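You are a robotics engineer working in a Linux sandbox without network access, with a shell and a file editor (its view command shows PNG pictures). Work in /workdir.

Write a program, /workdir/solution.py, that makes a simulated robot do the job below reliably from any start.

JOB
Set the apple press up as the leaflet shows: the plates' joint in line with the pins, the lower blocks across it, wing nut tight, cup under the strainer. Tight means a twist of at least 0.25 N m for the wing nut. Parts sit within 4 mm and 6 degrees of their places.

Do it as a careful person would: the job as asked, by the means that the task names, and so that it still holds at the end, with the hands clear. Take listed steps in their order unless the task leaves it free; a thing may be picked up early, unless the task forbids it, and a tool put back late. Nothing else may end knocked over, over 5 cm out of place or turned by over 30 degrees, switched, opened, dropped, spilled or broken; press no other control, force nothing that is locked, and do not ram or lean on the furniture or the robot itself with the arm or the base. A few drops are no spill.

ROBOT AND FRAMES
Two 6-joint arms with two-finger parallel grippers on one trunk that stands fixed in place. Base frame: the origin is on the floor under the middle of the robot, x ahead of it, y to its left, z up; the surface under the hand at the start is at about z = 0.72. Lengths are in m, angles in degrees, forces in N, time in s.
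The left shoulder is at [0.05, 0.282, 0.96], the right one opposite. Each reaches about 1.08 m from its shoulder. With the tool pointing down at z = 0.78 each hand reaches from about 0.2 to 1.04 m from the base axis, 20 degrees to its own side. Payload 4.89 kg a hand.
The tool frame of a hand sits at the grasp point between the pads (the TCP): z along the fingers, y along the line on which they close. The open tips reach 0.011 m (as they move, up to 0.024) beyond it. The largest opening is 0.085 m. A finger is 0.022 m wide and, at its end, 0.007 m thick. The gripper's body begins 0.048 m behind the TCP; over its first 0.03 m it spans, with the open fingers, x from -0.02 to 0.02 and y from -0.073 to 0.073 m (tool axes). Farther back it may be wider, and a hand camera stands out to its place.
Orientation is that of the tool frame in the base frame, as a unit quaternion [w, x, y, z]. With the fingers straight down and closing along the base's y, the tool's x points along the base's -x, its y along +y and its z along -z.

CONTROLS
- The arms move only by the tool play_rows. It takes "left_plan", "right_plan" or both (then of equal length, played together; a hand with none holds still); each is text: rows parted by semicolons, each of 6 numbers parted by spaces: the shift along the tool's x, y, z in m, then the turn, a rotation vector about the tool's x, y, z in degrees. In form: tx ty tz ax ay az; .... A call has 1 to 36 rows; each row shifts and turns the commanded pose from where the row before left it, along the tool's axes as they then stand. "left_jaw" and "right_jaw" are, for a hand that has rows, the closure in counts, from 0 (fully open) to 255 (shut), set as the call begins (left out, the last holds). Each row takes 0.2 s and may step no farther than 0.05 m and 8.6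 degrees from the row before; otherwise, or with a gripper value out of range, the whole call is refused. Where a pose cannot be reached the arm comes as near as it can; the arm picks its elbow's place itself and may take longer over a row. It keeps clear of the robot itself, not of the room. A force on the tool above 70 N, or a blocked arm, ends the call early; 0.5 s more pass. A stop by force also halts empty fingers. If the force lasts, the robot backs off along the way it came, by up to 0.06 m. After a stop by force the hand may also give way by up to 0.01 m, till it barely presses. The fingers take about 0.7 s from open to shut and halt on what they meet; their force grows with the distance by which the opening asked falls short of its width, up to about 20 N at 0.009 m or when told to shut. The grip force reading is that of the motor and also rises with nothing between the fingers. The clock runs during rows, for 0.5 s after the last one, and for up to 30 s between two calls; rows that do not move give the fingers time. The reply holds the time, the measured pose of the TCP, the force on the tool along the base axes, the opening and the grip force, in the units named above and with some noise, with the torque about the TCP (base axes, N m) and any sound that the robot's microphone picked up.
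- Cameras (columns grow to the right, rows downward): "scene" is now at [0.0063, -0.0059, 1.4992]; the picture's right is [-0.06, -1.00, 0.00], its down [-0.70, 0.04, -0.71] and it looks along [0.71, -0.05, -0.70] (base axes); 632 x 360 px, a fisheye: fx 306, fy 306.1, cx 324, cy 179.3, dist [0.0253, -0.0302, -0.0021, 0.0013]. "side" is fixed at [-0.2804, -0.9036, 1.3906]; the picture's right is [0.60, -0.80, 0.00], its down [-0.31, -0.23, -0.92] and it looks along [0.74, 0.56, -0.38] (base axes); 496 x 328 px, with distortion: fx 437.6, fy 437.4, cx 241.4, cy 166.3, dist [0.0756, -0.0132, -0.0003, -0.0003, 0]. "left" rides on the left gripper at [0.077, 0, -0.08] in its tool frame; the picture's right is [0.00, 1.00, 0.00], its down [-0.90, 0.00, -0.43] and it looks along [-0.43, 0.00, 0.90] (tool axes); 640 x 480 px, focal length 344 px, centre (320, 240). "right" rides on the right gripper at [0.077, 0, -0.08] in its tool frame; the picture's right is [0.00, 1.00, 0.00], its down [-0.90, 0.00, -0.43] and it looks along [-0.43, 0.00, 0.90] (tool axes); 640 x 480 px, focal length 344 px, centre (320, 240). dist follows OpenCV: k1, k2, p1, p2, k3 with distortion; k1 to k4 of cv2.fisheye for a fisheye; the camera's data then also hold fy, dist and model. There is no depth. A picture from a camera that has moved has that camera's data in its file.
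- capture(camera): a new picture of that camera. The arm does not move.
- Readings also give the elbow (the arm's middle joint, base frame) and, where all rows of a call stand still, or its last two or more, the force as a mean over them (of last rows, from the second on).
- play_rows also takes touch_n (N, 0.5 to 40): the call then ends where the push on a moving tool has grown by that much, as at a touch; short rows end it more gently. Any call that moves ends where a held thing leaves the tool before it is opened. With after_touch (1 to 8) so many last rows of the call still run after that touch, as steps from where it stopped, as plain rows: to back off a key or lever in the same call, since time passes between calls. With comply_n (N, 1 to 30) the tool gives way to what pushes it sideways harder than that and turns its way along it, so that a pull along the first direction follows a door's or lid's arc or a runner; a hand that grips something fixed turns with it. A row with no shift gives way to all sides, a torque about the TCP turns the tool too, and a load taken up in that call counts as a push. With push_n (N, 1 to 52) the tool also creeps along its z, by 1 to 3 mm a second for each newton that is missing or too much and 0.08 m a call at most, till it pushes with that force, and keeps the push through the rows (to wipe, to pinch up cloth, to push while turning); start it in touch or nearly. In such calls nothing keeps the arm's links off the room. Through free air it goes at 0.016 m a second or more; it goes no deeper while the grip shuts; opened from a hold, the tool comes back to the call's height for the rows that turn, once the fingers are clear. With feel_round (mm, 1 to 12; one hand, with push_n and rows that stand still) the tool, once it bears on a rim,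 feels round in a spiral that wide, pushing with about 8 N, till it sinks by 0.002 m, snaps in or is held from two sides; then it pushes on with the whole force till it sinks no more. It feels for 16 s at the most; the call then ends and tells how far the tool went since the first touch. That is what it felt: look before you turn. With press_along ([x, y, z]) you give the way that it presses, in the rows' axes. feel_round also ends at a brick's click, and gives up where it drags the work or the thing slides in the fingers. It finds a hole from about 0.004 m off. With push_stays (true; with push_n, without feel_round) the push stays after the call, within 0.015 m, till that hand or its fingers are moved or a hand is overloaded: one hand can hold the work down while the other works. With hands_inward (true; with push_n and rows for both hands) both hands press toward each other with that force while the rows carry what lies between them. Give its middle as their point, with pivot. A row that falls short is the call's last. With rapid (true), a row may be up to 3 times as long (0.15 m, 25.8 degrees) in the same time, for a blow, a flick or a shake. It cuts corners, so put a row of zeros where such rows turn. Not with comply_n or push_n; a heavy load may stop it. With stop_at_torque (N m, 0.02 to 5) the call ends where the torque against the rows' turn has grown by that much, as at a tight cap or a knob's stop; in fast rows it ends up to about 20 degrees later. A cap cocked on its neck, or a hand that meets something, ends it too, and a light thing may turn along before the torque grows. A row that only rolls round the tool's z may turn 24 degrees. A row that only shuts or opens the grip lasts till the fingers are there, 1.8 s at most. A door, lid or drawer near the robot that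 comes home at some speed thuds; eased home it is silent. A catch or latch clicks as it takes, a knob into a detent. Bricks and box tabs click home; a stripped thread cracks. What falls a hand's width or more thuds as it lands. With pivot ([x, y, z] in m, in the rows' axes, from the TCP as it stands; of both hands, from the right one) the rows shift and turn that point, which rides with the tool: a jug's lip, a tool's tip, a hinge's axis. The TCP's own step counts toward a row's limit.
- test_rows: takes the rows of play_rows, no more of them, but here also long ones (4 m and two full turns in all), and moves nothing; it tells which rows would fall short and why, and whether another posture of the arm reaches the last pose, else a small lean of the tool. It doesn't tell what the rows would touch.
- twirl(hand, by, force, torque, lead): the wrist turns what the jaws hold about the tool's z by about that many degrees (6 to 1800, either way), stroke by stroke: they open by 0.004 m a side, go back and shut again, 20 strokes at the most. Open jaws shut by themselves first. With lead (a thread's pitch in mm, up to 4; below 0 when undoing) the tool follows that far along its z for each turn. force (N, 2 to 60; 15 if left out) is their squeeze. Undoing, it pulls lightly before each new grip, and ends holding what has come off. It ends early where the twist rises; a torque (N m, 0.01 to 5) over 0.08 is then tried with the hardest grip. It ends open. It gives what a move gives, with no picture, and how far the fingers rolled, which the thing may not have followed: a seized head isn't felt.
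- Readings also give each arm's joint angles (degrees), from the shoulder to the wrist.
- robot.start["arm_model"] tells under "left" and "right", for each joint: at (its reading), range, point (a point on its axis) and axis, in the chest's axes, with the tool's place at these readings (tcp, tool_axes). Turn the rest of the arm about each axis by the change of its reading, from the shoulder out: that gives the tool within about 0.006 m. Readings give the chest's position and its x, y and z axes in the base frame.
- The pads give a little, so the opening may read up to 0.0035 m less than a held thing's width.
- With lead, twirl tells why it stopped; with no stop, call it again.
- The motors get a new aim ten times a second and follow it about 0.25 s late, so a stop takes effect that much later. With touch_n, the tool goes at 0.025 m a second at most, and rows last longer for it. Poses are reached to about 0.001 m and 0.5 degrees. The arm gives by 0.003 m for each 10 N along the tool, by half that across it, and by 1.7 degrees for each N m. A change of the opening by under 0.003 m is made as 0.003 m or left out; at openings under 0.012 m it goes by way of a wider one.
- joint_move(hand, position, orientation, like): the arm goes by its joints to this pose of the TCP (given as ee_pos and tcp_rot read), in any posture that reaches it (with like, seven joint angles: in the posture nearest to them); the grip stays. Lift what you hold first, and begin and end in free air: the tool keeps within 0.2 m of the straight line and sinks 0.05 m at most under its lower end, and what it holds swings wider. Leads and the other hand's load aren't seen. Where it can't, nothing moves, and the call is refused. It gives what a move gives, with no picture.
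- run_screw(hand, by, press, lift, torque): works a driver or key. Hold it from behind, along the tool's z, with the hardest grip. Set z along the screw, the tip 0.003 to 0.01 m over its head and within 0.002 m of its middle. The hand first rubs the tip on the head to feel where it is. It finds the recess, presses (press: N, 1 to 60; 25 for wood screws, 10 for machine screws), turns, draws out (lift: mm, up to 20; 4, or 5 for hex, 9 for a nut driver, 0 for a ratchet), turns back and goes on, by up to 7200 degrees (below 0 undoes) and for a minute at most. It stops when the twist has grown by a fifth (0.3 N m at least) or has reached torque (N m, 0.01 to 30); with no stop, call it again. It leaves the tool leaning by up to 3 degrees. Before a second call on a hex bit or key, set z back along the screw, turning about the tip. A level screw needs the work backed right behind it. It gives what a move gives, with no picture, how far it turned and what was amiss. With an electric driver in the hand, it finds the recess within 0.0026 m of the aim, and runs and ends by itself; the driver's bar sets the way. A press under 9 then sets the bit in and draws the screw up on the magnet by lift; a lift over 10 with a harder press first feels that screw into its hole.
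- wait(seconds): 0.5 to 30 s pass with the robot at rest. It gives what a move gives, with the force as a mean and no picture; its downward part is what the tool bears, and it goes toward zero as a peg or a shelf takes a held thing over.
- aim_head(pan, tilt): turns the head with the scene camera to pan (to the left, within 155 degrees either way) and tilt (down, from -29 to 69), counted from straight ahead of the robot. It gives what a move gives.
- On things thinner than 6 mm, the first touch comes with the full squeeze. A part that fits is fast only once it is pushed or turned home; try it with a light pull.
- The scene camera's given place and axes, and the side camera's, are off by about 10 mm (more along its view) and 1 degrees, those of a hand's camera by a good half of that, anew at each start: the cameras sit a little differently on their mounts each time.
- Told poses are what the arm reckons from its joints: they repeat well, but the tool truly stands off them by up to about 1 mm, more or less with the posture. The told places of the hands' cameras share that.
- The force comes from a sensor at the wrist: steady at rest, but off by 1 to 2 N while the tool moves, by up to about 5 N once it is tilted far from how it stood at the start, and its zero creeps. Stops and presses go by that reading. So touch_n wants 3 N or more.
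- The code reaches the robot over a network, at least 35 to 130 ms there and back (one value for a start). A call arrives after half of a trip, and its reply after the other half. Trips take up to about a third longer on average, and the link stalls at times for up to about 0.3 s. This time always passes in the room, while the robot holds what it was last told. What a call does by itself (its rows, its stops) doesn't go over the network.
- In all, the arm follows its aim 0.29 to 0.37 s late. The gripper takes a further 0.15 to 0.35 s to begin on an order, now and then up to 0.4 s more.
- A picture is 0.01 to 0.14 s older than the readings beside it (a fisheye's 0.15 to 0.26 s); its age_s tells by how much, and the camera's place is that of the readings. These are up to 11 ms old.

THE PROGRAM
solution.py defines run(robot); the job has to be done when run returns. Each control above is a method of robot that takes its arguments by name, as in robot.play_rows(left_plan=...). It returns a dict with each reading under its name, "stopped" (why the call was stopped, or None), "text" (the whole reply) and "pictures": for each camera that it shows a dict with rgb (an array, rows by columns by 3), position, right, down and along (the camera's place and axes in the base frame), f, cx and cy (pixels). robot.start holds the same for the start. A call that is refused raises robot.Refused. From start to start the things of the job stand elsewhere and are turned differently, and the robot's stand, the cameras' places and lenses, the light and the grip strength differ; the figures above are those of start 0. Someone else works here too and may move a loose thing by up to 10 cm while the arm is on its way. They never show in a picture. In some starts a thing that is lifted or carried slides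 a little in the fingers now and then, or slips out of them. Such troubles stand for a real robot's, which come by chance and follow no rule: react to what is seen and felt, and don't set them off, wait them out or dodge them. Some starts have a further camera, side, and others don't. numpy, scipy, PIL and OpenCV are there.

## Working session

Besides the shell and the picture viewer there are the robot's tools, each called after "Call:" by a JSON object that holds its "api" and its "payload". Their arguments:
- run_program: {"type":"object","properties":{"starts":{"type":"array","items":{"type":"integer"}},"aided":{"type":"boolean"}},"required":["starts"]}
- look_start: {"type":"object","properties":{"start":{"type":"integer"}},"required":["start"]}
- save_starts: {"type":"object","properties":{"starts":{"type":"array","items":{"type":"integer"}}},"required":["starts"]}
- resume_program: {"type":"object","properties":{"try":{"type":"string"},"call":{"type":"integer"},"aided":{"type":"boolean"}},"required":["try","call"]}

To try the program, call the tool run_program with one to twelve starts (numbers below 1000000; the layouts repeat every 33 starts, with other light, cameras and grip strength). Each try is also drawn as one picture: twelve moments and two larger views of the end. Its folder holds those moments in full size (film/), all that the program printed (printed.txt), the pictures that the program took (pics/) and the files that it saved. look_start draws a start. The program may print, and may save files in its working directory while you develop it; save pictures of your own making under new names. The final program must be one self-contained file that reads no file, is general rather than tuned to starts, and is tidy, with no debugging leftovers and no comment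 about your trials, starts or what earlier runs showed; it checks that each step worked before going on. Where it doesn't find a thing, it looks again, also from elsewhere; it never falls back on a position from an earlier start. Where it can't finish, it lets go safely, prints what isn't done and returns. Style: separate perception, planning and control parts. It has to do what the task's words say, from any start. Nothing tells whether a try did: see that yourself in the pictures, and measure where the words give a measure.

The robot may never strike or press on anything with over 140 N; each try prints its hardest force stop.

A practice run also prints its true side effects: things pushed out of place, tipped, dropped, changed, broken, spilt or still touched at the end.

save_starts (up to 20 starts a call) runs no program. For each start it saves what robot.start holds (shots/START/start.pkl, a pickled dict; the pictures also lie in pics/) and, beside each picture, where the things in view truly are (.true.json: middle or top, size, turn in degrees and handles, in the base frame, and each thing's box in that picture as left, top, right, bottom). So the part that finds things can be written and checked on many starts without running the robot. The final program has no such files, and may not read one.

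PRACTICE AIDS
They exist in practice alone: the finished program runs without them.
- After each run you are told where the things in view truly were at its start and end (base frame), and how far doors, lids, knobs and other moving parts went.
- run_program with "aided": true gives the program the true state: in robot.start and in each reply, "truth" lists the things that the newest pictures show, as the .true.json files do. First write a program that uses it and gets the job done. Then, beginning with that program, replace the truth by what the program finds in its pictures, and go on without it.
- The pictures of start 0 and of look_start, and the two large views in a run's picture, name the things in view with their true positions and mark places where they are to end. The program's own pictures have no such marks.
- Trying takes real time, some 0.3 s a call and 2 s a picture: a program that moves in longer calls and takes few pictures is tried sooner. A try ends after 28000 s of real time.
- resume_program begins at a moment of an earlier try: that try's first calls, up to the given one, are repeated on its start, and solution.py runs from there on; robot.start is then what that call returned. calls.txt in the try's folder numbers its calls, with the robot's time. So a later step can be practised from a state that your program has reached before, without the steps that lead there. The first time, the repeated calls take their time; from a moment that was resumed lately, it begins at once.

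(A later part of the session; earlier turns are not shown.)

```bash
cd /workdir && cat src/g_plans.py
```

```text
# =============================================================================
# Planning: seats, holds, carries and views
# =============================================================================

WIDTHS = {"pin": 0.015, "plate": 0.014, "block": 0.022, "disc": 0.038, "washer": 0.034, "nut": 0.032,
          "strainer": 0.043, "cup": 0.055}
GRIP_HEIGHTS = {  # how far down the fingers come beside a part; the usual height first
    "pin": (0.054, 0.0575), "plate": (0.016, 0.020), "block": (0.008, 0.012), "disc": (0.0078, 0.0105),
    "washer": (0.0018,), "nut": (0.005, 0.0125), "strainer": (0.0138,), "cup": (0.016, 0.025)}
OPENING, RELEASE = 0.013, 0.007  # how much wider than a thing the jaws are to take it, and to let it go
HOVER, LIFT, RETREAT = 0.07, 0.04, 0.055
THREAD_START, THREAD_STROKE, NUT_HOME, CRANK_RADIUS = 0.2425, 70, 0.230, 0.033


@dataclass(eq=False)
class Seat:
    """Where a part is to go. Each way is a list of offsets that lead to it, all in the press's frame."""
    name: str
    kind: str
    at: np.ndarray
    ways: list
    period: float = 0  # the turn after which the part sits just as well; 0 for any
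    slack: float = 0  # the part is let go so far above the seat
    leeway: float = 0.006  # a part that touches less than so far above that point has gone in
    stroke: float = 0  # the part is then turned so far clockwise
    threaded: bool = False  # a hole or the screw keeps the part in line
    covered: bool = False  # the hand has to leave the way it came
    final: bool = True

    def miss(self, press, at):
        """How far a part at a pose is from the seat, as a share of what the job allows."""
        off = inverse(variant_like(press @ self.at, at, self.period)) @ at
        middle = middle_of(SHAPES[self.kind])
        shift = (carry(off, middle) - middle) * ((0.6, 0.6, 0.8) if self.threaded else 1)
        return max(length(shift) / 0.004, length(turn_of(off)) / 6)


def from_outside(angle, out, rise):
    return [[(*(out * heading(angle)), rise + 0.012), (0, 0, rise)]]


def from_sides(angle, aside, out, rise):
    """Ways that ask for less reach than the one from outside."""
    return [[(*(out * heading(angle) + aside * heading(angle + side)), rise + 0.012), (*(out * heading(angle)), rise), (0, 0, rise)]
            for side in (90, -90)]


def on_screw(name, kind, z, **more):
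    ways = [[(0, 0, SCREW_TOP + 0.018 - z), (0, 0, SCREW_TOP + 0.004 - z)]]
    return Seat(name, kind, upright(z=z), ways, leeway=max(THREAD_START - 0.004 - z, 0.0028), threaded=True, **more)


def on_table(kind, at, period):
    return Seat(f"the {kind} on a free spot", kind, at, [[(0, 0, HOVER), (0, 0, 0.016)]], period and 360, leeway=0.02, final=False)


STEPS = [  # in the leaflet's order
    [Seat(f"the pin {side} the spout", "pin", upright(x, 0, 0.105), [[(0, 0, 0.076), (0, 0, 0.056)]],
          slack=0.004, leeway=0.005, threaded=True)
     for side, x in (("by", LUG_OFFSET), ("opposite", -LUG_OFFSET))],
    [Seat(f"the {side} half plate", "plate", upright(0, 0, 0.145, yaw),
          from_outside(yaw + 90, 0.035, 0.03) + from_sides(yaw + 90, 0.1, 0.011, 0.031), 360)
     for side, yaw in (("rear", 0), ("front", 180))],
    [Seat(f"the {side} lower block", "block", upright(*(0.033 * heading(a)), 0.159, 90), from_outside(a, 0.025, 0.024), 180)
     for side, a in (("right", 0), ("left", 180))],
    [Seat(f"the {side} upper block", "block", upright(*(0.033 * heading(a)), 0.181, 0),
          from_outside(a, 0.025, 0.012) + from_sides(a, 0.08, 0, 0.008), 180)
     for side, a in (("rear", 90), ("front", 270))],
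    [on_screw("the pressure disc", "disc", 0.203)],
    [on_screw("the washer", "washer", 0.221)],
    [on_screw("the wing nut", "nut", THREAD_START, stroke=THREAD_STROKE)],
    [Seat("the strainer", "strainer", upright(RING_OFFSET, 0, 0.0685), from_outside(0, 0.025, 0.034))],
    [Seat("the cup", "cup", upright(RING_OFFSET, 0, 0.012),
          [[(*(0.085 * heading(a)), 0.028), (*(0.07 * heading(a)), 0.0035), (0, 0, 0.0035)] for a in (-75, -50, -25, 0, 25, 50)],
          covered=True)],
]


@dataclass
class Hold:
    """How the tool stands in a part's frame while it holds the part."""
    tool: np.ndarray
    contact: np.ndarray
    cost: float
    gap: float  # the opening with which the hand comes down
    cramped: bool


@cache
def holds_of(kind, cramped=False):
    """The ways to hold a kind of part, but for those that follow from its symmetry.

    The set for cramped places is finer, leans farther, and comes down with a narrower opening.
    """
    width = WIDTHS[kind]
    gap = width + (RELEASE if cramped else OPENING)

    def hold(x, y, lowest, yaw, pitch, lead=0.007, cost=0.0):
        ahead = np.array([x, y]) + lead * np.clip(pitch / 25, -1, 1) * heading(yaw)
        tip = (*ahead, lowest + 0.011 * abs(np.sin(np.radians(pitch))))
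        return Hold(tip_pose(tip, yaw, pitch, width), np.array([x, y, lowest + 0.005]),
                    cost + (pitch / (32 if pitch > 0 or cramped else 22)) ** 2, gap, cramped)

    def lying(x, z, pitch, cost):
        return Hold(tip_pose((x, 0, z), 0, pitch, width), np.array([0, 0, 0.058]), cost, gap, cramped)

    pitches = range(-60, 61, 6) if cramped else (-25, -12, 0, 10, 20, 30, 40, 48)
    heights = GRIP_HEIGHTS[kind] if cramped or kind in ("pin", "cup") else GRIP_HEIGHTS[kind][:1]
    yaws = (0, 5, 10) if cramped else (0,)
    if kind == "pin":
        holds = [hold(0, 0, z, yaw, pitch, 0.005, 85 * (z - heights[0])) for z in heights for yaw in yaws for pitch in pitches]
        holds += [lying(x, z, pitch, (pitch / 32) ** 2)
                  for x, z, pitch in ((-0.002, 0.052, 42), (-0.001, 0.0525, 52), (0.0005, 0.054, 62))]
        return holds + [lying(x - 0.011 * abs(np.sin(np.radians(lean))), 0.058 + along + 0.006 * np.clip(lean / 30, -1, 1),
                              85 + lean, (lean / 32) ** 2 + 50 * abs(along) - 200 * (x - 0.0048))
                        for x in (0.0048, 0.002) for lean in range(-40, 41, 8) for along in (-0.006, 0, 0.006) if cramped]
    if kind == "plate":
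        return [hold(0, KNOB_OFFSET, z, yaw + step, pitch, 0.005)
                for z in heights for yaw in yaws for step in range(0, 360, 15) for pitch in (*pitches, 55)]
    if kind == "block":
        return [hold(x, 0, z, 0, pitch, 0, 0.6 * (x / 0.03) ** 2) for z in heights for x in np.arange(-0.033, 0.034, 0.0055)
                for pitch in (*pitches, 55) if abs(x - 0.008 * np.tan(np.radians(pitch))) < 0.0345]
    if kind == "cup":
        return [hold(0, 0, z, yaw, pitch, 0.009, -0.5 * (pitch / 32) ** 2)
                for z in heights for yaw in yaws for pitch in (*pitches, 56) if cramped or pitch >= 0]
    if kind == "nut" and cramped:
        yaws = (-15, 0, 15)
    return [hold(0, 0, z, yaw, pitch) for z in heights for yaw in yaws for pitch in pitches]


def tools_of(holds):
    return np.array([hold.tool for hold in holds])


def variants(at, period):
    """The poses that are as good as one, for a thing that is the same after a turn about its own axis."""
    return np.array([at @ upright(yaw=yaw) for yaw in np.arange(0, 360, period or 15)])


def variant_like(at, other, period):
    """The variant of a pose that is most like another pose."""
    yaw = yaw_of(inverse(at) @ other)
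    return at @ upright(yaw=yaw - wrapped(yaw, period) if period else yaw)


def stations(seat, press, goal, way):
    """The poses that a part takes along a way to its goal, in the base frame."""
    return [shifted(goal, *(press[:3, :3] @ offset)) for offset in [*way, (0, 0, seat.slack)]]


@dataclass
class Carry:
    """How an arm takes a part to a seat. source and goal are poses of the part."""
    arm: object
    part: Part
    hold: Hold
    source: np.ndarray
    seat: Seat
    goal: np.ndarray
    way: list
    cost: float
    held: np.ndarray = None  # the pose of the part in the tool's frame

    def route(self, press):
        """The poses of the tool along the way."""
        return [at @ inverse(self.held) for at in stations(self.seat, press, self.goal, self.way)]


class Planner:
    """Chooses among arms, holds and ways by what the scene leaves free."""

    def __init__(self, scene, arms):
        self.scene, self.arms = scene, arms
        self.homes = {arm: home_pose(arm.kinematics, scene.press) for arm in arms}
        self.robot = {arm: [TRUNK, *(parked_body(other.kinematics, self.homes[other]) for other in arms if other is not arm)]
                      for arm in arms}

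    def obstacles(self, arm, but=None):
        return Obstacles(self.scene.press, self.scene.bodies(but) + self.robot[arm])

    def headroom(self, but=None):
        """How high over the table a hand travels, since the loose things may have been moved."""
        tops = [carry(part.at, corners_of(SHAPES[part.kind]))[:, 2].max() - self.scene.floor
                for part in self.scene.loose() if part is not but]
        return min(max([0.035, *tops]), 0.07) + 0.012

    def travel(self, arm, start, end, gap, part=None, held=None):
        """A path for a hand that is empty or holds a part; None if there is none."""
        obstacles = self.obstacles(arm, part)
        for cramped in (False, True):
            more = gripper_cloud(arm.gap, cramped) if part is None else load_cloud(SHAPES[part.kind], held)
            path = plan_travel(arm.kinematics, obstacles, start, end, np.vstack([gripper_cloud(gap, cramped), more]),
                               0.075 if part is None else self.headroom(part), stay_low=part is not None)
            if path is not None:
                return path
        return None

    @staticmethod
    def costs(arm, tools, cloud=None, obstacles=None):
        """The cost of each of many sequences of tool poses: strain and lack of room. Without obstacles, strain alone."""
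        flat = tools.reshape(-1, 4, 4)
        strain, roll, balls = arm.kinematics.solve(flat)
        costs = strain.reshape(tools.shape[:-2]).max(-1)
        costs[np.ptp(roll.reshape(tools.shape[:-2]), axis=-1) > 150] = np.inf
        if obstacles is not None:
            count, reached = tools.shape[-3], np.flatnonzero(np.isfinite(costs))
            for some in np.array_split(reached, len(reached) // 60 + 1) if len(reached) else []:
                rows = (some[:, None] * count + np.arange(count)).ravel()
                clouds = np.concatenate([spread_out(flat[rows], cloud), balls[rows]], axis=1)
                room = obstacles.clearance(clouds).reshape(-1, count).min(1)
                costs.flat[some] += np.where(room > 0, 1.5 * (1 - room / obstacles.FAR) ** 2, np.inf)
        return costs

    def pick_costs(self, arm, sources, holds, obstacles):
        """Costs by source and hold."""
        grasps = sources[:, None] @ tools_of(holds)
        tools = np.array([pose((0, 0, z)) for z in (0, 0.025, HOVER)]) @ grasps[:, :, None]
        steep = np.where(grasps[..., 2, 2] < -0.45, 0, np.inf)
        cloud = gripper_cloud(holds[0].gap, holds[0].cramped)
        return self.costs(arm, tools, cloud, obstacles) + steep + [hold.cost for hold in holds]

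    def cramped_holds(self, part):
        """The best of the finer holds by which either arm can take a part."""
        holds, sources, chosen = holds_of(part.kind, cramped=True), variants(part.at, PERIODS.get(part.kind, 0)), set()
        for arm in self.arms:
            costs = self.pick_costs(arm, sources, holds, self.obstacles(arm, part)).min(0)
            chosen.update(k for k in np.argsort(costs)[:30] if np.isfinite(costs[k]))
        return [holds[k] for k in sorted(chosen)]

    def place_options(self, arm, seat, tools, obstacles):
        """For each of some tool poses in the part's frame, the least cost at a seat; with its goal and way."""
        options = [(goal, way) for goal in variants(self.scene.press @ seat.at, seat.period) for way in seat.ways]
        costs = []
        for goal, way in options:
            route = stations(seat, self.scene.press, goal, way)
            route += [blend(*route[:2], 0.5), *(goal @ upright(yaw=-share * seat.stroke) for share in (0.5, 1) if seat.stroke)]
            paths = np.array(route) @ tools[:, None]
            if seat.covered:
                outward = unit(self.scene.press[:2, :2] @ way[0][:2])
                extra = np.where(unit(paths[:, 0, :2, 0]) @ outward < 0.97, np.inf, 0)
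            else:
                last = goal @ upright(yaw=-seat.stroke) @ tools
                paths = np.concatenate([paths, (last @ pose((0, 0, -RETREAT)))[:, None]], axis=1)
                extra = 0.2 * (len(way) - 2)
            costs.append(self.costs(arm, paths, gripper_cloud(WIDTHS[seat.kind] + RELEASE), obstacles) + extra)
        costs = np.array(costs)
        return [(costs[best, k], *options[best]) for k, best in enumerate(costs.argmin(0))]

    def direct(self, parts, seats, holds):
        """The carries that take one of some parts of a kind straight to one of some seats, the best first."""
        tools, found = tools_of(holds), []
        for arm in self.arms:
            obstacles = self.obstacles(arm, parts[0] if len(parts) == 1 else None)
            places = [self.place_options(arm, seat, tools, obstacles) for seat in seats]
            for part in parts:
                sources = variants(part.at, PERIODS.get(part.kind, 0))
                picks = self.pick_costs(arm, sources, holds, self.obstacles(arm, part))
                picks += 0.1 * np.linalg.norm((sources[:, None] @ tools)[..., :3, :3] - arm.aim[:3, :3], axis=(2, 3))
                for seat, options in zip(seats, places):
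                    for k, (cost, goal, way) in enumerate(options):
                        cost += picks[:, k].min() + 0.3 * apart(arm.aim, part.at)
                        if np.isfinite(cost):
                            found.append(Carry(arm, part, holds[k], sources[picks[:, k].argmin()], seat, goal, way, cost))
        return sorted(found, key=lambda option: option.cost)

    def passable(self, option):
        """Whether there is a path to the part, and with it to the start of its way."""
        arm, part, hold = option.arm, option.part, option.hold
        grasp = option.source @ hold.tool
        entry = stations(option.seat, self.scene.press, option.goal, option.way)[0] @ hold.tool
        return (self.travel(arm, shifted(grasp, z=LIFT), entry, WIDTHS[part.kind], part, inverse(hold.tool)) is not None
                and self.travel(arm, arm.aim, shifted(grasp, z=HOVER), hold.gap) is not None)

    def free_spots(self, near, but=None):
        """Places on the table with room all round, in the press's frame; those that suit some points best first."""
        press = self.scene.press
        spots = lattice(np.arange(-0.44, 0.5, 0.03), np.arange(-0.27, 0.2, 0.03), [0.008])
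        points = carry(press, spots)
        room = np.min([distance_to(body, points) for body in self.scene.bodies(but)], axis=0)
        room = np.minimum(room, np.linalg.norm(spots[:, :2], axis=1) - 0.12)
        costs = sum(np.abs(np.linalg.norm(points[:, :2] - base[:2], axis=1) - 0.66) for base in near)
        costs = costs + 0.3 * np.linalg.norm(spots[:, :2], axis=1) + 3 * np.maximum(0.11 - room, 0)
        chosen = []
        for k in np.argsort(costs):
            if room[k] > 0.075 and all(length(spots[k] - other) > 0.07 for other in chosen):
                chosen.append(spots[k])
        return [upright(x, y) for x, y, _ in chosen[:5]]

    def staged(self, part, seats, holds):
        """The carries that take a part to a free spot from which it can go on to a seat, the best first."""
        kind, press, found = part.kind, self.scene.press, []
        usual, (rest, period) = holds_of(kind), RESTS[kind][-1]
        sources = variants(part.at, PERIODS.get(kind, 0))
        picks = {arm: self.pick_costs(arm, sources, holds, self.obstacles(arm, part)) for arm in self.arms}
        places = {arm: np.min([[cost for cost, _, _ in self.place_options(arm, seat, tools_of(usual), self.obstacles(arm, part))]
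                               for seat in seats], axis=0) for arm in self.arms}
        for first, second in itertools.product(self.arms, repeat=2):
            if np.isinf(picks[first].min()) or np.isinf(places[second].min()):
                continue
            for spot in self.free_spots([first.kinematics.base, second.kinematics.base], part):
                goals = variants(press @ spot, 0) @ rest
                there = self.pick_costs(first, goals, holds, None) + picks[first].min(0) - [hold.cost for hold in holds]
                onward = (self.pick_costs(second, goals, usual, None) + places[second]).min(1)
                onward = np.tile(onward.reshape(-1, period // 15 or 1).min(0), 360 // (period or 15))
                total = there + onward[:, None] + 0.5 * length(spot[:2, 3])
                for turned, k in zip(*np.unravel_index(np.argsort(total, axis=None)[:6], total.shape)):
                    seat = on_table(kind, inverse(press) @ goals[turned], period)
                    cost, goal, way = self.place_options(first, seat, holds[k].tool[None], self.obstacles(first, part))[0]
                    source = sources[picks[first][:, k].argmin()]
                    if np.isfinite(total[turned, k] + cost):
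                        found.append(Carry(first, part, holds[k], source, seat, goal, way, total[turned, k] + cost + 2.0))
        return sorted(found, key=lambda option: option.cost)

    def landings(self, arm, kind):
        """Seats on free spots of the table, for a part that has to be put down."""
        return [on_table(kind, spot @ upright(yaw=yaw) @ rest, period) for spot in self.free_spots([arm.kinematics.base])[:3]
                for rest, period in RESTS[kind] for yaw in range(0, period and 360 or 1, 30)]

    def best_carry(self, parts, seats, holds):
        best = next(filter(self.passable, self.direct(parts, seats, holds)[:25]), None)
        if best is None or (best.cost > 4.0 and parts[0].kind != "pin"):
            options = [option for part in parts for option in self.staged(part, seats, holds)
                       if best is None or option.cost < best.cost]
            return next(filter(self.passable, sorted(options, key=lambda option: option.cost)[:25]), best)
        return best

    def next_carry(self, parts, seats):
        """The best way to bring one of some parts to one of some seats, or nearer to it; None if there is none."""
        best = self.best_carry(parts, seats, holds_of(parts[0].kind))
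        for part in parts:
            if best is None and (holds := self.cramped_holds(part)):
                best = self.best_carry([part], seats, holds)
        return best

    def strokes(self, arm, part, way):
        """The ways in which shut fingers can push a part by a level vector: their costs, and the poses of the tool
        above, beside, after the push and above again."""
        points, along = carry(part.at, outline_of(SHAPES[part.kind])), unit(way)
        centre, foot = carry(part.at, middle_of(SHAPES[part.kind])), max(points[:, 2].min(), self.scene.floor)
        out, paths = bearing(centre - arm.kinematics.base), []
        for height, room, yaw, pitch, spin in lattice((0.002, 0.008), (0.016, 0.026), range(-60, 61, 20), (0, 20, 35, 50), (0, 90, 180, 270)):
            reach = ((centre - points) @ along)[points[:, 2] > foot + height + 0.002].max(initial=0)
            tip = (*(centre - (reach + room) * along)[:2], foot + height + 0.013 * np.sin(np.radians(pitch)))
            start = tip_pose(tip, out + yaw, pitch, 0) @ upright(yaw=spin)
            end = shifted(start, *(way + (room - 0.01) * along))
            paths.append([shifted(start, z=HOVER), shifted(start, z=0.03), start, end, shifted(end, z=0.03), shifted(end, z=HOVER)])
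        paths, cloud = np.array(paths), gripper_cloud(0)
        costs = self.costs(arm, paths[:, 2:], cloud, self.obstacles(arm, part)) + (1 + paths[:, 0, 2, 2])
        free = np.isfinite(costs)
        if free.any():
            costs[free] += self.costs(arm, paths[free, :3], cloud, self.obstacles(arm))
        return [(cost, path[[0, 2, 3, 5]]) for cost, path in zip(costs, paths) if np.isfinite(cost)]

    def shove(self, part):
        """An arm and its poses for pushing a part to where a hand can take it, and the part's pose then; or None."""
        holds, cloud, found = holds_of(part.kind, cramped=part.kind == "pin"), load_cloud(SHAPES[part.kind], np.eye(4)), []
        obstacles = {arm: self.obstacles(arm, part) for arm in self.arms}
        for distance, angle in lattice((0.035, 0.06), range(0, 360, 20)):
            way = np.array([*(distance * heading(angle)), 0])
            places = np.array([shifted(part.at, *(share * way + (0, 0, 0.003))) for share in np.linspace(0.2, 1.2, 6)])
            level = carry(inverse(self.scene.press), places[-1, :3, 3])[:2]
            if obstacles[self.arms[0]].clearance(spread_out(places, cloud)).min() < 0 or np.minimum(level - WORK_LOW, WORK_HIGH - level).min() < 0.1:
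                continue
            moved = shifted(part.at, *way)
            sources = variants(moved, PERIODS.get(part.kind, 0))
            pick = min(self.pick_costs(arm, sources, holds, obstacles[arm]).min() for arm in self.arms)
            found += [(cost + pick, arm, path, moved) for arm in self.arms if np.isfinite(pick) for cost, path in self.strokes(arm, part, way)]
        found.sort(key=lambda option: option[0])
        return next((option[1:] for option in found[:30] if self.travel(option[1], option[1].aim, option[2][0], 0) is not None), None)

    def reroute(self, plan, seats):
        """Suits a carry to how its part now lies in the hand. It stays as it is while that works, else it gets the
        best way to one of some seats. Returns whether there is any."""
        same = replace(plan.seat, at=inverse(self.scene.press) @ plan.goal, ways=[plan.way], period=360)
        tool, obstacles = inverse(plan.held)[None], self.obstacles(plan.arm)
        if plan.seat in seats and np.isfinite(self.place_options(plan.arm, same, tool, obstacles)[0][0]):
            return True
        options = [(*self.place_options(plan.arm, seat, tool, obstacles)[0], seat) for seat in seats]
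        cost, *best = min(options, key=lambda option: option[0], default=(np.inf,))
        if np.isfinite(cost):
            plan.goal, plan.way, plan.seat = best
        return bool(np.isfinite(cost))

    def crank(self, arm, nut):
        """The yaw and pitch with which shut fingers can best go round the screw; None if they cannot."""
        centre, out = self.scene.press[:2, 3], bearing(self.scene.press[:2, 3] - arm.kinematics.base[:2])
        options = lattice(out + np.array([-30, 0, 30]), (0, 10, 18, 26))
        tips = [(*(centre + CRANK_RADIUS * heading(a)), self.scene.floor + z)
                for a in range(0, 360, 60) for z in (NUT_HOME + 0.018, THREAD_START + 0.042)]
        tools = np.array([[tip_pose(tip, yaw, pitch, 0) for tip in tips] for yaw, pitch in options])
        costs = self.costs(arm, tools, gripper_cloud(0), self.obstacles(arm, nut)) + (options[:, 1] / 25) ** 2
        return options[costs.argmin()] if np.isfinite(costs.min()) else None


class Lookout:
    """Chooses the poses from which an arm's camera looks over the table."""

    def __init__(self, arm, planner):
        base, press = arm.kinematics.base, planner.scene.press
        places = carry(press, lattice(np.arange(-0.5, 0.6, 0.07), np.arange(-0.42, 0.3, 0.07), (0.32, 0.39)))
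        places = places[np.abs(np.linalg.norm(places[:, :2] - base[:2], axis=1) - 0.66) < 0.3]
        tools = np.array([tool_pose(place, bearing(place - base) + yaw, pitch)
                          for place in places for yaw in (-90, -45, 0, 45, 90) for pitch in (-20, 0, 18)])
        costs = Planner.costs(arm, tools[:, None])
        tools = tools[costs < 1.5]
        clouds = np.concatenate([spread_out(tools, gripper_cloud(0.085)[::7]), arm.kinematics.solve(tools)[2]], axis=1)
        self.tools = tools[Obstacles(press, planner.robot[arm]).clearance(clouds) >= Obstacles.FAR]
        self.cameras = self.tools @ CAMERA_IN_TOOL
        self.used = []

    def quality(self, cameras, points, hiding=None):
        """How well each camera shows each point, from 0 to 1."""
        offsets = points - cameras[:, None, :3, 3]
        x, y, z = np.einsum("nji,npj->inp", cameras[:, :3, :3], offsets)
        framed = (np.abs(x) < 0.82 * z) & (np.abs(y) < 0.6 * z) & ((y < 0.12 * z) | (np.abs(x) < 0.24 * z))
        reach = np.linalg.norm(offsets, axis=2)
        quality = framed * np.clip((-offsets[..., 2] / reach - 0.5) / 0.28, 0, 1) * np.clip((0.85 - reach) / 0.3, 0, 1)
        for row, camera, rays, ends in zip(quality, cameras, offsets, reach) if hiding else []:
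            row *= cast(camera[:3, 3], unit(rays), hiding)[0] > ends
        return quality

    def best(self, points, wanted, hiding):
        """The gain, the tool pose and the qualities of the view that adds most to what is wanted of some points."""
        novelty = np.ones(len(self.tools))
        for tool in self.used:
            difference = (np.linalg.norm(self.tools[:, :3, 3] - tool[:3, 3], axis=1) / 0.25
                          + np.linalg.norm(self.tools[:, :3, :3] - tool[:3, :3], axis=(1, 2)) / 2)
            novelty = np.minimum(novelty, np.clip(difference, 0, 1))
        some = np.flatnonzero(wanted > 0.05)
        some = some[::len(some) // 150 + 1]

        def gains(indices, hiding):
            quality = self.quality(self.cameras[indices], points[some], hiding)
            return np.minimum(quality, wanted[some]).sum(1) * novelty[indices] / max(len(some), 1)

        indices = np.argsort(-gains(np.arange(len(self.tools)), None))[:400:2]
        exact = gains(indices, hiding)
        best = indices[exact.argmax()]
        return exact.max(), self.tools[best], self.quality(self.cameras[best:best + 1], points, hiding)[0]
```

```bash
cd /workdir && cat src/h_control.py src/i_scout.py src/j_job.py
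```

```text
# =============================================================================
# Control: the arms
# =============================================================================

WIDEST = 0.085


class Mishap(Exception):
    """Something did not go as planned; the step may be tried again."""


class Slipped(Mishap):
    """The held part has left the fingers."""


class Link:
    """The robot with its latest readings."""

    def __init__(self, robot):
        self.robot, self.reading = robot, robot.start
        self.arms = [Arm(self, hand) for hand in ("left", "right")]
        self.head = Lens()

    def call(self, name, **arguments):
        try:
            self.reading = getattr(self.robot, name)(**arguments)
        except self.robot.Refused as refusal:
            raise Mishap(f"{name} was refused: {refusal}") from refusal
        return self.reading["stopped"]

    def rest(self, seconds=0.5):
        self.call("wait", seconds=seconds)

    def picture(self, camera):
        return self.robot.capture(camera=camera)["pictures"][camera]

    def overview(self):
        return View(self.picture("scene"), self.head)


def row_between(a, b):
    step = inverse(a) @ b
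    return " ".join(f"{value:.5f}" for value in (*step[:3, 3], *turn_of(step)))


class Arm:
    """One arm with its gripper and camera."""

    def __init__(self, link, hand):
        self.link, self.hand, self.lens = link, hand, Lens()
        self.kinematics = Kinematics(link.reading["arm_model"][hand], link.reading["chest position"])
        self.aim = self.tool  # the commanded pose
        self.holding = 0.0  # the width of what is in the fingers

    def read(self, name):
        return np.array(self.link.reading[f"{self.hand}_{name}"])

    @property
    def tool(self):
        rotation = Rotation.from_quat(np.roll(self.read("tcp_rot"), -1)).as_matrix()
        return self.lens.drift @ pose(self.read("ee_pos"), rotation)

    @property
    def gap(self):
        return float(self.read("finger_gap"))

    def twist(self, centre):
        """The moment on the resting tool about an upright axis."""
        lever, force = self.tool[:2, 3] - centre, self.read("mean force")
        return float(lever[0] * force[1] - lever[1] * force[0] + self.read("wrist_torque")[2])

    def play(self, poses, gap=None, **options):
        """Plays one row to each pose. Returns whether a touch ended it."""
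        if gap is not None:
            options[f"{self.hand}_jaw"] = int(np.clip(round((WIDEST - gap) / 0.000333), 0, 255))
        for first in range(0, len(poses), 36):
            some = poses[first:first + 36]
            options[f"{self.hand}_plan"] = "; ".join(map(row_between, [self.aim, *some], some))
            stopped = self.link.call("play_rows", **options)
            self.aim = self.tool if stopped or "push_n" in options else some[-1]
            if self.holding and (self.gap < self.holding - 0.007 or "left the tool" in (stopped or "")):
                self.holding = 0.0
                raise Slipped("the part has slipped out of the fingers")
            if stopped and "touch_n" not in options and "push_n" not in options:
                raise Mishap(stopped)
            if stopped:
                return True
        return False

    def rows_through(self, poses, step):
        rows = []
        for a, b in zip([self.aim, *poses], poses):
            count = int(max(length(b[:3, 3] - a[:3, 3]) / step, length(turn_of(inverse(a) @ b)) / 8)) + 1
            rows += [blend(a, b, (k + 1) / count) for k in range(count)]
        return rows

    def move(self, poses, gap=None, step=0.04):
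        """Moves through free air, and makes sure that it has arrived."""
        self.play(self.rows_through(poses, step), gap)
        for tolerance in (0.002, 0.004):
            if length(self.tool[:3, 3] - poses[-1][:3, 3]) < tolerance and length(turn_of(inverse(self.tool) @ poses[-1])) < 2:
                return
            self.correct(poses[-1])
        raise Mishap(f"the {self.hand} arm fell short")

    def correct(self, target):
        """Lets the arm settle, then takes out what it stands off a pose."""
        self.link.rest()
        self.aim = self.tool
        self.play(self.rows_through([target], 0.02))

    def feel(self, poses, force=5.0, step=0.004):
        """Moves slowly till the end or a touch. Returns whether it touched."""
        return self.play(self.rows_through(poses, step), touch_n=force)

    def set_gap(self, gap):
        self.holding = 0.0
        for _ in range(3):
            self.play([self.aim] * 2, gap)
            if self.gap > gap - 0.002 and self.gap < gap + 0.003:
                return

    def grip(self, width):
        """Shuts the jaws. Returns whether something of that width is in them."""
        for _ in range(3):
            self.play([self.aim] * 3, 0.0)
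            if self.read("grip_force") > 10:
                break
        self.holding = width if abs(self.gap - width) < 0.004 else 0.0
        return bool(self.holding)

    def look(self):
        self.link.rest()
        return View(self.link.picture(self.hand), self.lens, self.gap)


# =============================================================================
# Control: moving about and looking
# =============================================================================

HEAD_POSES = [(0, 45), (35, 45), (-35, 45), (0, 30), (70, 45), (-70, 45)]
PRESS_MARKS = np.array([(0, 0, 0.25), (LUG_OFFSET + 0.008, 0, 0.16), (-LUG_OFFSET - 0.008, 0, 0.16), (RING_OFFSET, 0, 0.085),
                        (0, 0.07, 0.17), (0, -0.07, 0.17), (0.19, 0.1, 0.015), (0.19, -0.1, 0.015), (-0.1, -0.1, 0.015)])


class Scout:
    """Moves the arms about the scene, one at a time, and keeps the scene up to date through their cameras."""

    def __init__(self, link):
        self.link, self.arms = link, link.arms
        self.scene = Scene(self.spot_press())
        self.planner = Planner(self.scene, self.arms)
        self.lookouts = {arm: Lookout(arm, self.planner) for arm in self.arms}

    def spot_press(self):
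        score, press = find_press([View(self.link.reading["pictures"]["scene"], self.link.head)])
        for pan, tilt in HEAD_POSES:
            if score > PRESS_SCORE:
                break
            self.link.call("aim_head", pan=pan, tilt=tilt)
            self.link.rest()
            score, press = find_press([self.link.overview()])
        if score <= PRESS_SCORE:
            raise Mishap("the press was not found")
        return press

    def go(self, arm, target, gap=WIDEST):
        """Brings an empty hand to a pose, after sending the other one home."""
        for other in self.arms:
            if other is not arm:
                self.park(other)
        self.travel(arm, target, gap)

    def park(self, arm):
        if length(arm.aim[:3, 3] - self.planner.homes[arm][:3, 3]) > 0.01:
            self.travel(arm, self.planner.homes[arm], WIDEST)

    def travel(self, arm, target, gap):
        path = self.planner.travel(arm, arm.aim, target, gap)
        if path is None:
            above = at_height(arm.aim, max(arm.aim[2, 3], TABLE_HEIGHT + 0.33))
            legs = [self.planner.travel(arm, above, self.planner.homes[arm], gap), self.planner.travel(arm, self.planner.homes[arm], target, gap)]
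            if any(leg is None for leg in legs):
                raise Mishap(f"the {arm.hand} arm has no way there")
            arm.feel([above], 8, 0.01)
            path = legs[0] + legs[1]
        arm.move(path, gap)

    def survey(self, arm, points, wanted, limit):
        """Takes views until some points have been shown as well as wanted. Lessens wanted by what was seen."""
        views, enough = [], 0.04 * wanted.sum()
        while len(views) < limit and wanted.sum() > enough:
            gain, tool, quality = self.lookouts[arm].best(points, wanted, self.scene.fixtures())
            if gain < 0.06:
                break
            self.lookouts[arm].used.append(tool)
            self.go(arm, tool)
            views.append(arm.look())
            wanted -= np.minimum(quality, wanted)
        return views

    def nearest(self, points):
        """For each point, the index of the arm that is nearer to it."""
        return np.argmin([np.linalg.norm(points - arm.kinematics.base, axis=-1) for arm in self.arms], axis=0)

    def table_points(self, spacing):
        press = self.scene.press
        points = carry(press, lattice(*(np.arange(low + 0.04, high, spacing) for low, high in zip(WORK_LOW, WORK_HIGH)), [0.015]))
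        return points[np.min([distance_to(body, points) for body in self.scene.fixtures()], axis=0) > 0.02]

    def take_stock(self):
        """Looks over the table with both hands, calibrates their cameras, and finds the press and the parts."""
        scene = self.scene
        for arm in self.arms:
            self.park(arm)
        overview = self.link.overview()
        score, leaflet = find_leaflet([overview], scene.press)
        scene.leaflet = leaflet if score > LEAFLET_SCORE else None
        points, views, measured = self.table_points(0.04), [], False
        for index in np.argsort([apart(self.planner.homes[arm], scene.press) for arm in self.arms])[::-1]:
            arm = self.arms[index]
            own = self.survey(arm, points, 1.4 * (self.nearest(points) == index), 6)
            own += self.survey(arm, carry(scene.press, PRESS_MARKS), np.full(len(PRESS_MARKS), 9.0), 3)
            press = self.calibrate(arm, own)
            if measured:
                arm.lens.drift = scene.press @ inverse(press)
                arm.aim = arm.lens.drift @ arm.aim
            else:
                scene.press, measured = press, True
            views += own
        scene.leaflet = max((score, leaflet), find_leaflet(views, scene.press), key=lambda found: found[0])[1]
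        scene.detect(views, Area(scene.press, WORK_LOW, WORK_HIGH, 0.002))

    def calibrate(self, arm, views):
        """Calibrates an arm's camera from some of its views. Returns the pose of the press as that arm reckons it."""
        arm.lens.white = np.median([table_colour(view.rgb) for view in views], axis=0)
        calibrate_by_pads(views[0])
        _, press = find_press(views, self.scene.press)
        showing = views_of(views, (FRAME, press), [], 6)
        press, fit = calibrate_by_press(showing, press)
        print(arm.hand, len(views), len(showing), fit.support, fit.values.round(2))
        return press

    def recheck(self, arm, part):
        """Looks at a part and its neighbours from where the hand is. Returns whether all are where they were."""
        views, before = [arm.look()], {other: other.at for other in self.scene.loose()}
        doubted = self.scene.in_view(views, part.at[:3, 3], 0.14)
        self.scene.detect(views, Area.around(at_height(upright(*part.at[:3, 3]), self.scene.press[2, 3]), 0.2, 0.002), doubted)
        for other in doubted:
            if other.at is not None:
                print("   moved", other.kind, ((other.at - before[other])[:3, 3] * 1e3).round(1)) if other is part or apart(other.at, before[other]) > 0.003 else None
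        return all(other.at is not None and apart(other.at, before[other]) < 0.006 for other in doubted)

    def search(self, part):
        """Looks for a missing part: round where it was last, and then ever farther away."""
        for reach in (0.13, 0.3, 2.0):
            points = self.table_points(0.04)
            centre = self.scene.press[:3, 3] if part.last is None else part.last
            points = points[np.linalg.norm(points[:, :2] - centre[:2], axis=1) < reach + 0.08 * (part.last is None)]
            if part.at is not None:
                return
            wanted, views = np.full(len(points), 1.5), []
            for index in np.argsort([length(arm.kinematics.base - centre) for arm in self.arms]):
                views += self.survey(self.arms[index], points, wanted, 2 if reach < 0.2 else 5) if wanted.sum() > 0.3 * len(points) else []
            if views:
                area = Area.around(upright(*centre[:2], self.scene.press[2, 3]), reach + 0.1, 0.002) if reach < 1 else Area(self.scene.press, WORK_LOW, WORK_HIGH, 0.002)
                self.scene.detect(views, area, self.scene.in_view(views, centre, min(reach, 0.2)))
# =============================================================================
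# The job
# =============================================================================

TIGHT = 0.45  # N m, well over what counts as tight


class Fitter:
    """Takes the parts to their seats."""

    def __init__(self, scout):
        self.scout, self.scene, self.planner = scout, scout.scene, scout.planner

    def open_seats(self, seats):
        return [seat for seat in seats if all(part.seat is not seat for part in self.scene.parts)]

    def fill(self, seats):
        """Does one step of the leaflet."""
        for _ in range(4 + 4 * len(seats)):
            if not self.open_seats(seats):
                return
            try:
                self.advance(self.open_seats(seats))
            except Mishap as mishap:
                print(f"Trying again: {mishap}.")
        if self.open_seats(seats):
            raise Mishap(f"{self.open_seats(seats)[0].name} could not be put in place")

    def advance(self, seats):
        """Brings one part to one of some seats, or to a spot from which it can go there."""
        kind = seats[0].kind
        for part in self.scene.missing():
            self.scout.search(part)
        if not self.scene.loose(kind):
            raise Mishap(f"no {kind} was found")
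        plan = self.planner.next_carry(self.scene.loose(kind), seats)
        if plan is None:
            raise Mishap(f"there is no way to take a {kind} to its place")
        print("plan", plan.arm.hand, plan.seat.name, round(plan.cost, 2), "lean", round(180 - lean_of(plan.hold.tool)))
        arm, part = plan.arm, plan.part
        held = self.take(plan)
        try:
            self.bring(plan, held, seats)
        finally:
            if part.at is None:
                part.lose(arm.tool[:3, 3])
            self.withdraw(arm)

    def withdraw(self, arm):
        if arm.holding:
            arm.set_gap(arm.gap + RELEASE)
        low = self.scene.press[2, 3] + 0.12 - arm.aim[2, 3]
        if low > 0:
            arm.feel([shifted(arm.aim, z=low)], 8, 0.01)

    def take(self, plan):
        """Grips a part and lifts it. Returns its pose in the tool's frame."""
        arm, part, width = plan.arm, plan.part, WIDTHS[plan.part.kind]
        self.scout.go(arm, shifted(plan.source @ plan.hold.tool, z=HOVER), plan.hold.gap)
        if not self.scout.recheck(arm, part):
            raise Mishap(f"something near the {part.kind} has been moved")
        grasp = variant_like(part.at, plan.source, PERIODS.get(part.kind, 0)) @ plan.hold.tool
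        arm.move([shifted(grasp, z=0.045)])
        arm.correct(shifted(grasp, z=0.04))
        arm.feel([grasp])
        off = (inverse(arm.tool) @ grasp)[:3, 3]
        if length(off) > 0.0025 or not arm.grip(width):
            print("off", off, arm.gap)
            arm.set_gap(plan.hold.gap)
            arm.move([shifted(arm.aim, z=HOVER)], step=0.02)
            part.lose()
            raise Mishap(f"the {part.kind} was not in the fingers")
        part.lose()
        return pose(off * (1, 0, 1)) @ inverse(plan.hold.tool)

    def travel(self, plan, held):
        """Takes a held part to the start of its way."""
        arm = plan.arm
        entry = stations(plan.seat, self.scene.press, plan.goal, plan.way)[0] @ inverse(held)
        path = self.planner.travel(arm, arm.aim, entry, arm.gap, plan.part, held)
        if path is None:
            raise Mishap(f"there is no way on with the {plan.part.kind}")
        arm.move(path)

    def bring(self, plan, held, seats):
        arm, part = plan.arm, plan.part
        arm.move([shifted(arm.aim, z=LIFT)], step=0.015)
        self.travel(plan, held)
        for _ in range(4):
            held = sight_held(arm.look(), part.kind, held, plan.hold.contact, self.scene.bodies())
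            revised = self.planner.reseat(plan, held, seats if plan.seat in seats else [plan.seat])
            if revised is None:
                break
            if revised is not plan:
                plan = revised
                self.travel(plan, held)
            elif self.lower(plan, held):
                return self.leave(plan, held, seats)
        raise Mishap(f"{plan.seat.name} does not go in")

    def lower(self, plan, held):
        """Feels a held part along its way onto its seat. Returns whether it got there; if not, it backs out."""
        arm = plan.arm
        *way, end = [at @ inverse(held) for at in stations(plan.seat, self.scene.press, plan.goal, plan.way)]
        arm.move(way[:1])
        arm.correct(way[0])
        if not arm.feel(way[1:]):
            arm.correct(way[-1])
            touched = arm.feel([end if plan.seat.slack else shifted(end, z=-0.004)])
            print("   seat", touched, ((arm.tool - end)[:3, 3] * 1e3).round(1))
            if abs(arm.tool[2, 3] - end[2, 3]) < 0.0025 or not touched:
                return not plan.seat.stroke or self.engage(plan, held)
            way.append(end)
        arm.move(way[-2::-1], step=0.01)
        return False

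    def engage(self, plan, held):
        """Starts the held nut on its thread. Returns whether it withstands a light pull."""
        arm = plan.arm
        start = shifted(plan.goal, z=arm.tool[2, 3] - (plan.goal @ inverse(held))[2, 3] - 0.001)
        arm.play([start @ upright(yaw=-angle) @ inverse(held) for angle in np.linspace(0, THREAD_STROKE, 11)])
        turned, height = arm.aim, arm.tool[2, 3]
        arm.play([shifted(turned, z=0.003)] * 4)
        rise = arm.tool[2, 3] - height
        print("   rise", round(rise * 1e3, 1))
        if rise < 0.0012:
            arm.play([shifted(turned, z=0.001)] * 2)
            return True
        arm.move([shifted(turned, z=0.02)], step=0.01)
        return False

    def leave(self, plan, held, seats):
        """Lets go of a part, draws back, and looks whether it sits as it should."""
        arm, part, seat = plan.arm, plan.part, plan.seat
        expected = plan.goal @ upright(yaw=-seat.stroke)
        arm.set_gap(arm.gap + RELEASE)
        back = [at @ inverse(held) for at in stations(seat, self.scene.press, plan.goal, plan.way)[-2::-1]]
        arm.move(back if seat.covered else [arm.aim @ pose((0, 0, -RETREAT))], step=0.015)
        context = self.scene.bodies()
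        seen = sight([arm.look()], part.kind, expected, context, (3, 3, 0.5, 0.3, 0.3, 4), [8, 4, 2.5])
        off = inverse(expected) @ seen.at
        print("   sits", round(seen.support, 2), round(seen.colour, 2), (off[:3, 3] * 1e3).round(1), turn_of(off).round(1))
        part.at, part.seat = expected, seat if seat in seats else None

    def tighten(self):
        """Cranks the nut down by its wings with shut fingers, until it is tight."""
        nut, = (part for part in self.scene.parts if part.kind == "nut")
        arms = sorted(self.scout.arms, key=lambda arm: apart(arm.aim, nut.at))
        arm, grip = next(((arm, grip) for arm in arms if (grip := self.planner.crank(arm, nut)) is not None), (None, None))
        if arm is None:
            raise Mishap("no arm can go round the nut")
        centre, floor = self.scene.press[:2, 3], self.scene.press[2, 3]
        first = grip[0] + 180 + wrapped(yaw_of(nut.at) + 90 - grip[0], 180)

        def finger(turned, rise=0.0):
            foot = max(nut.at[2, 3] - 0.001 - turned / 360 * THREAD_PITCH, floor + NUT_HOME)
            return tip_pose((*(centre + CRANK_RADIUS * heading(first - turned)), foot + 0.020 + rise), *grip, 0)

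        self.scout.go(arm, finger(0, 0.045), 0.0)
        arm.set_gap(0.0)
        if arm.feel([finger(0)]):
            raise Mishap("the fingers met the nut from above")
        turned = 0
        while not arm.play([finger(turned + angle) for angle in range(20, 361, 20)], touch_n=7):
            turned += 360
            if turned > 8 * 360:
                raise Mishap("the nut turns without end")
        turned += (first - bearing(carry(arm.tool, (0, 0, tip_reach(0)))[:2] - centre)) % 360
        arm.play([finger(turned - 10)] * 5)
        slack, twist = arm.twist(centre), 0.0
        for _ in range(30):
            turned += 5
            arm.play([finger(turned)] * 4)
            twist = arm.twist(centre) - slack
            if twist > TIGHT:
                break
        print("twist", round(twist, 2), "turned", round(turned))
        arm.move([finger(turned - 25)], step=0.005)
        arm.move([finger(turned - 25, 0.06)], step=0.015)


def run(robot):
    scout = Scout(Link(robot))
    scout.take_stock()
    fitter = Fitter(scout)
    for seats in STEPS:
        fitter.fill(seats)
        if seats[0].stroke:
            fitter.tighten()
    for arm in scout.arms:
        scout.park(arm)
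```

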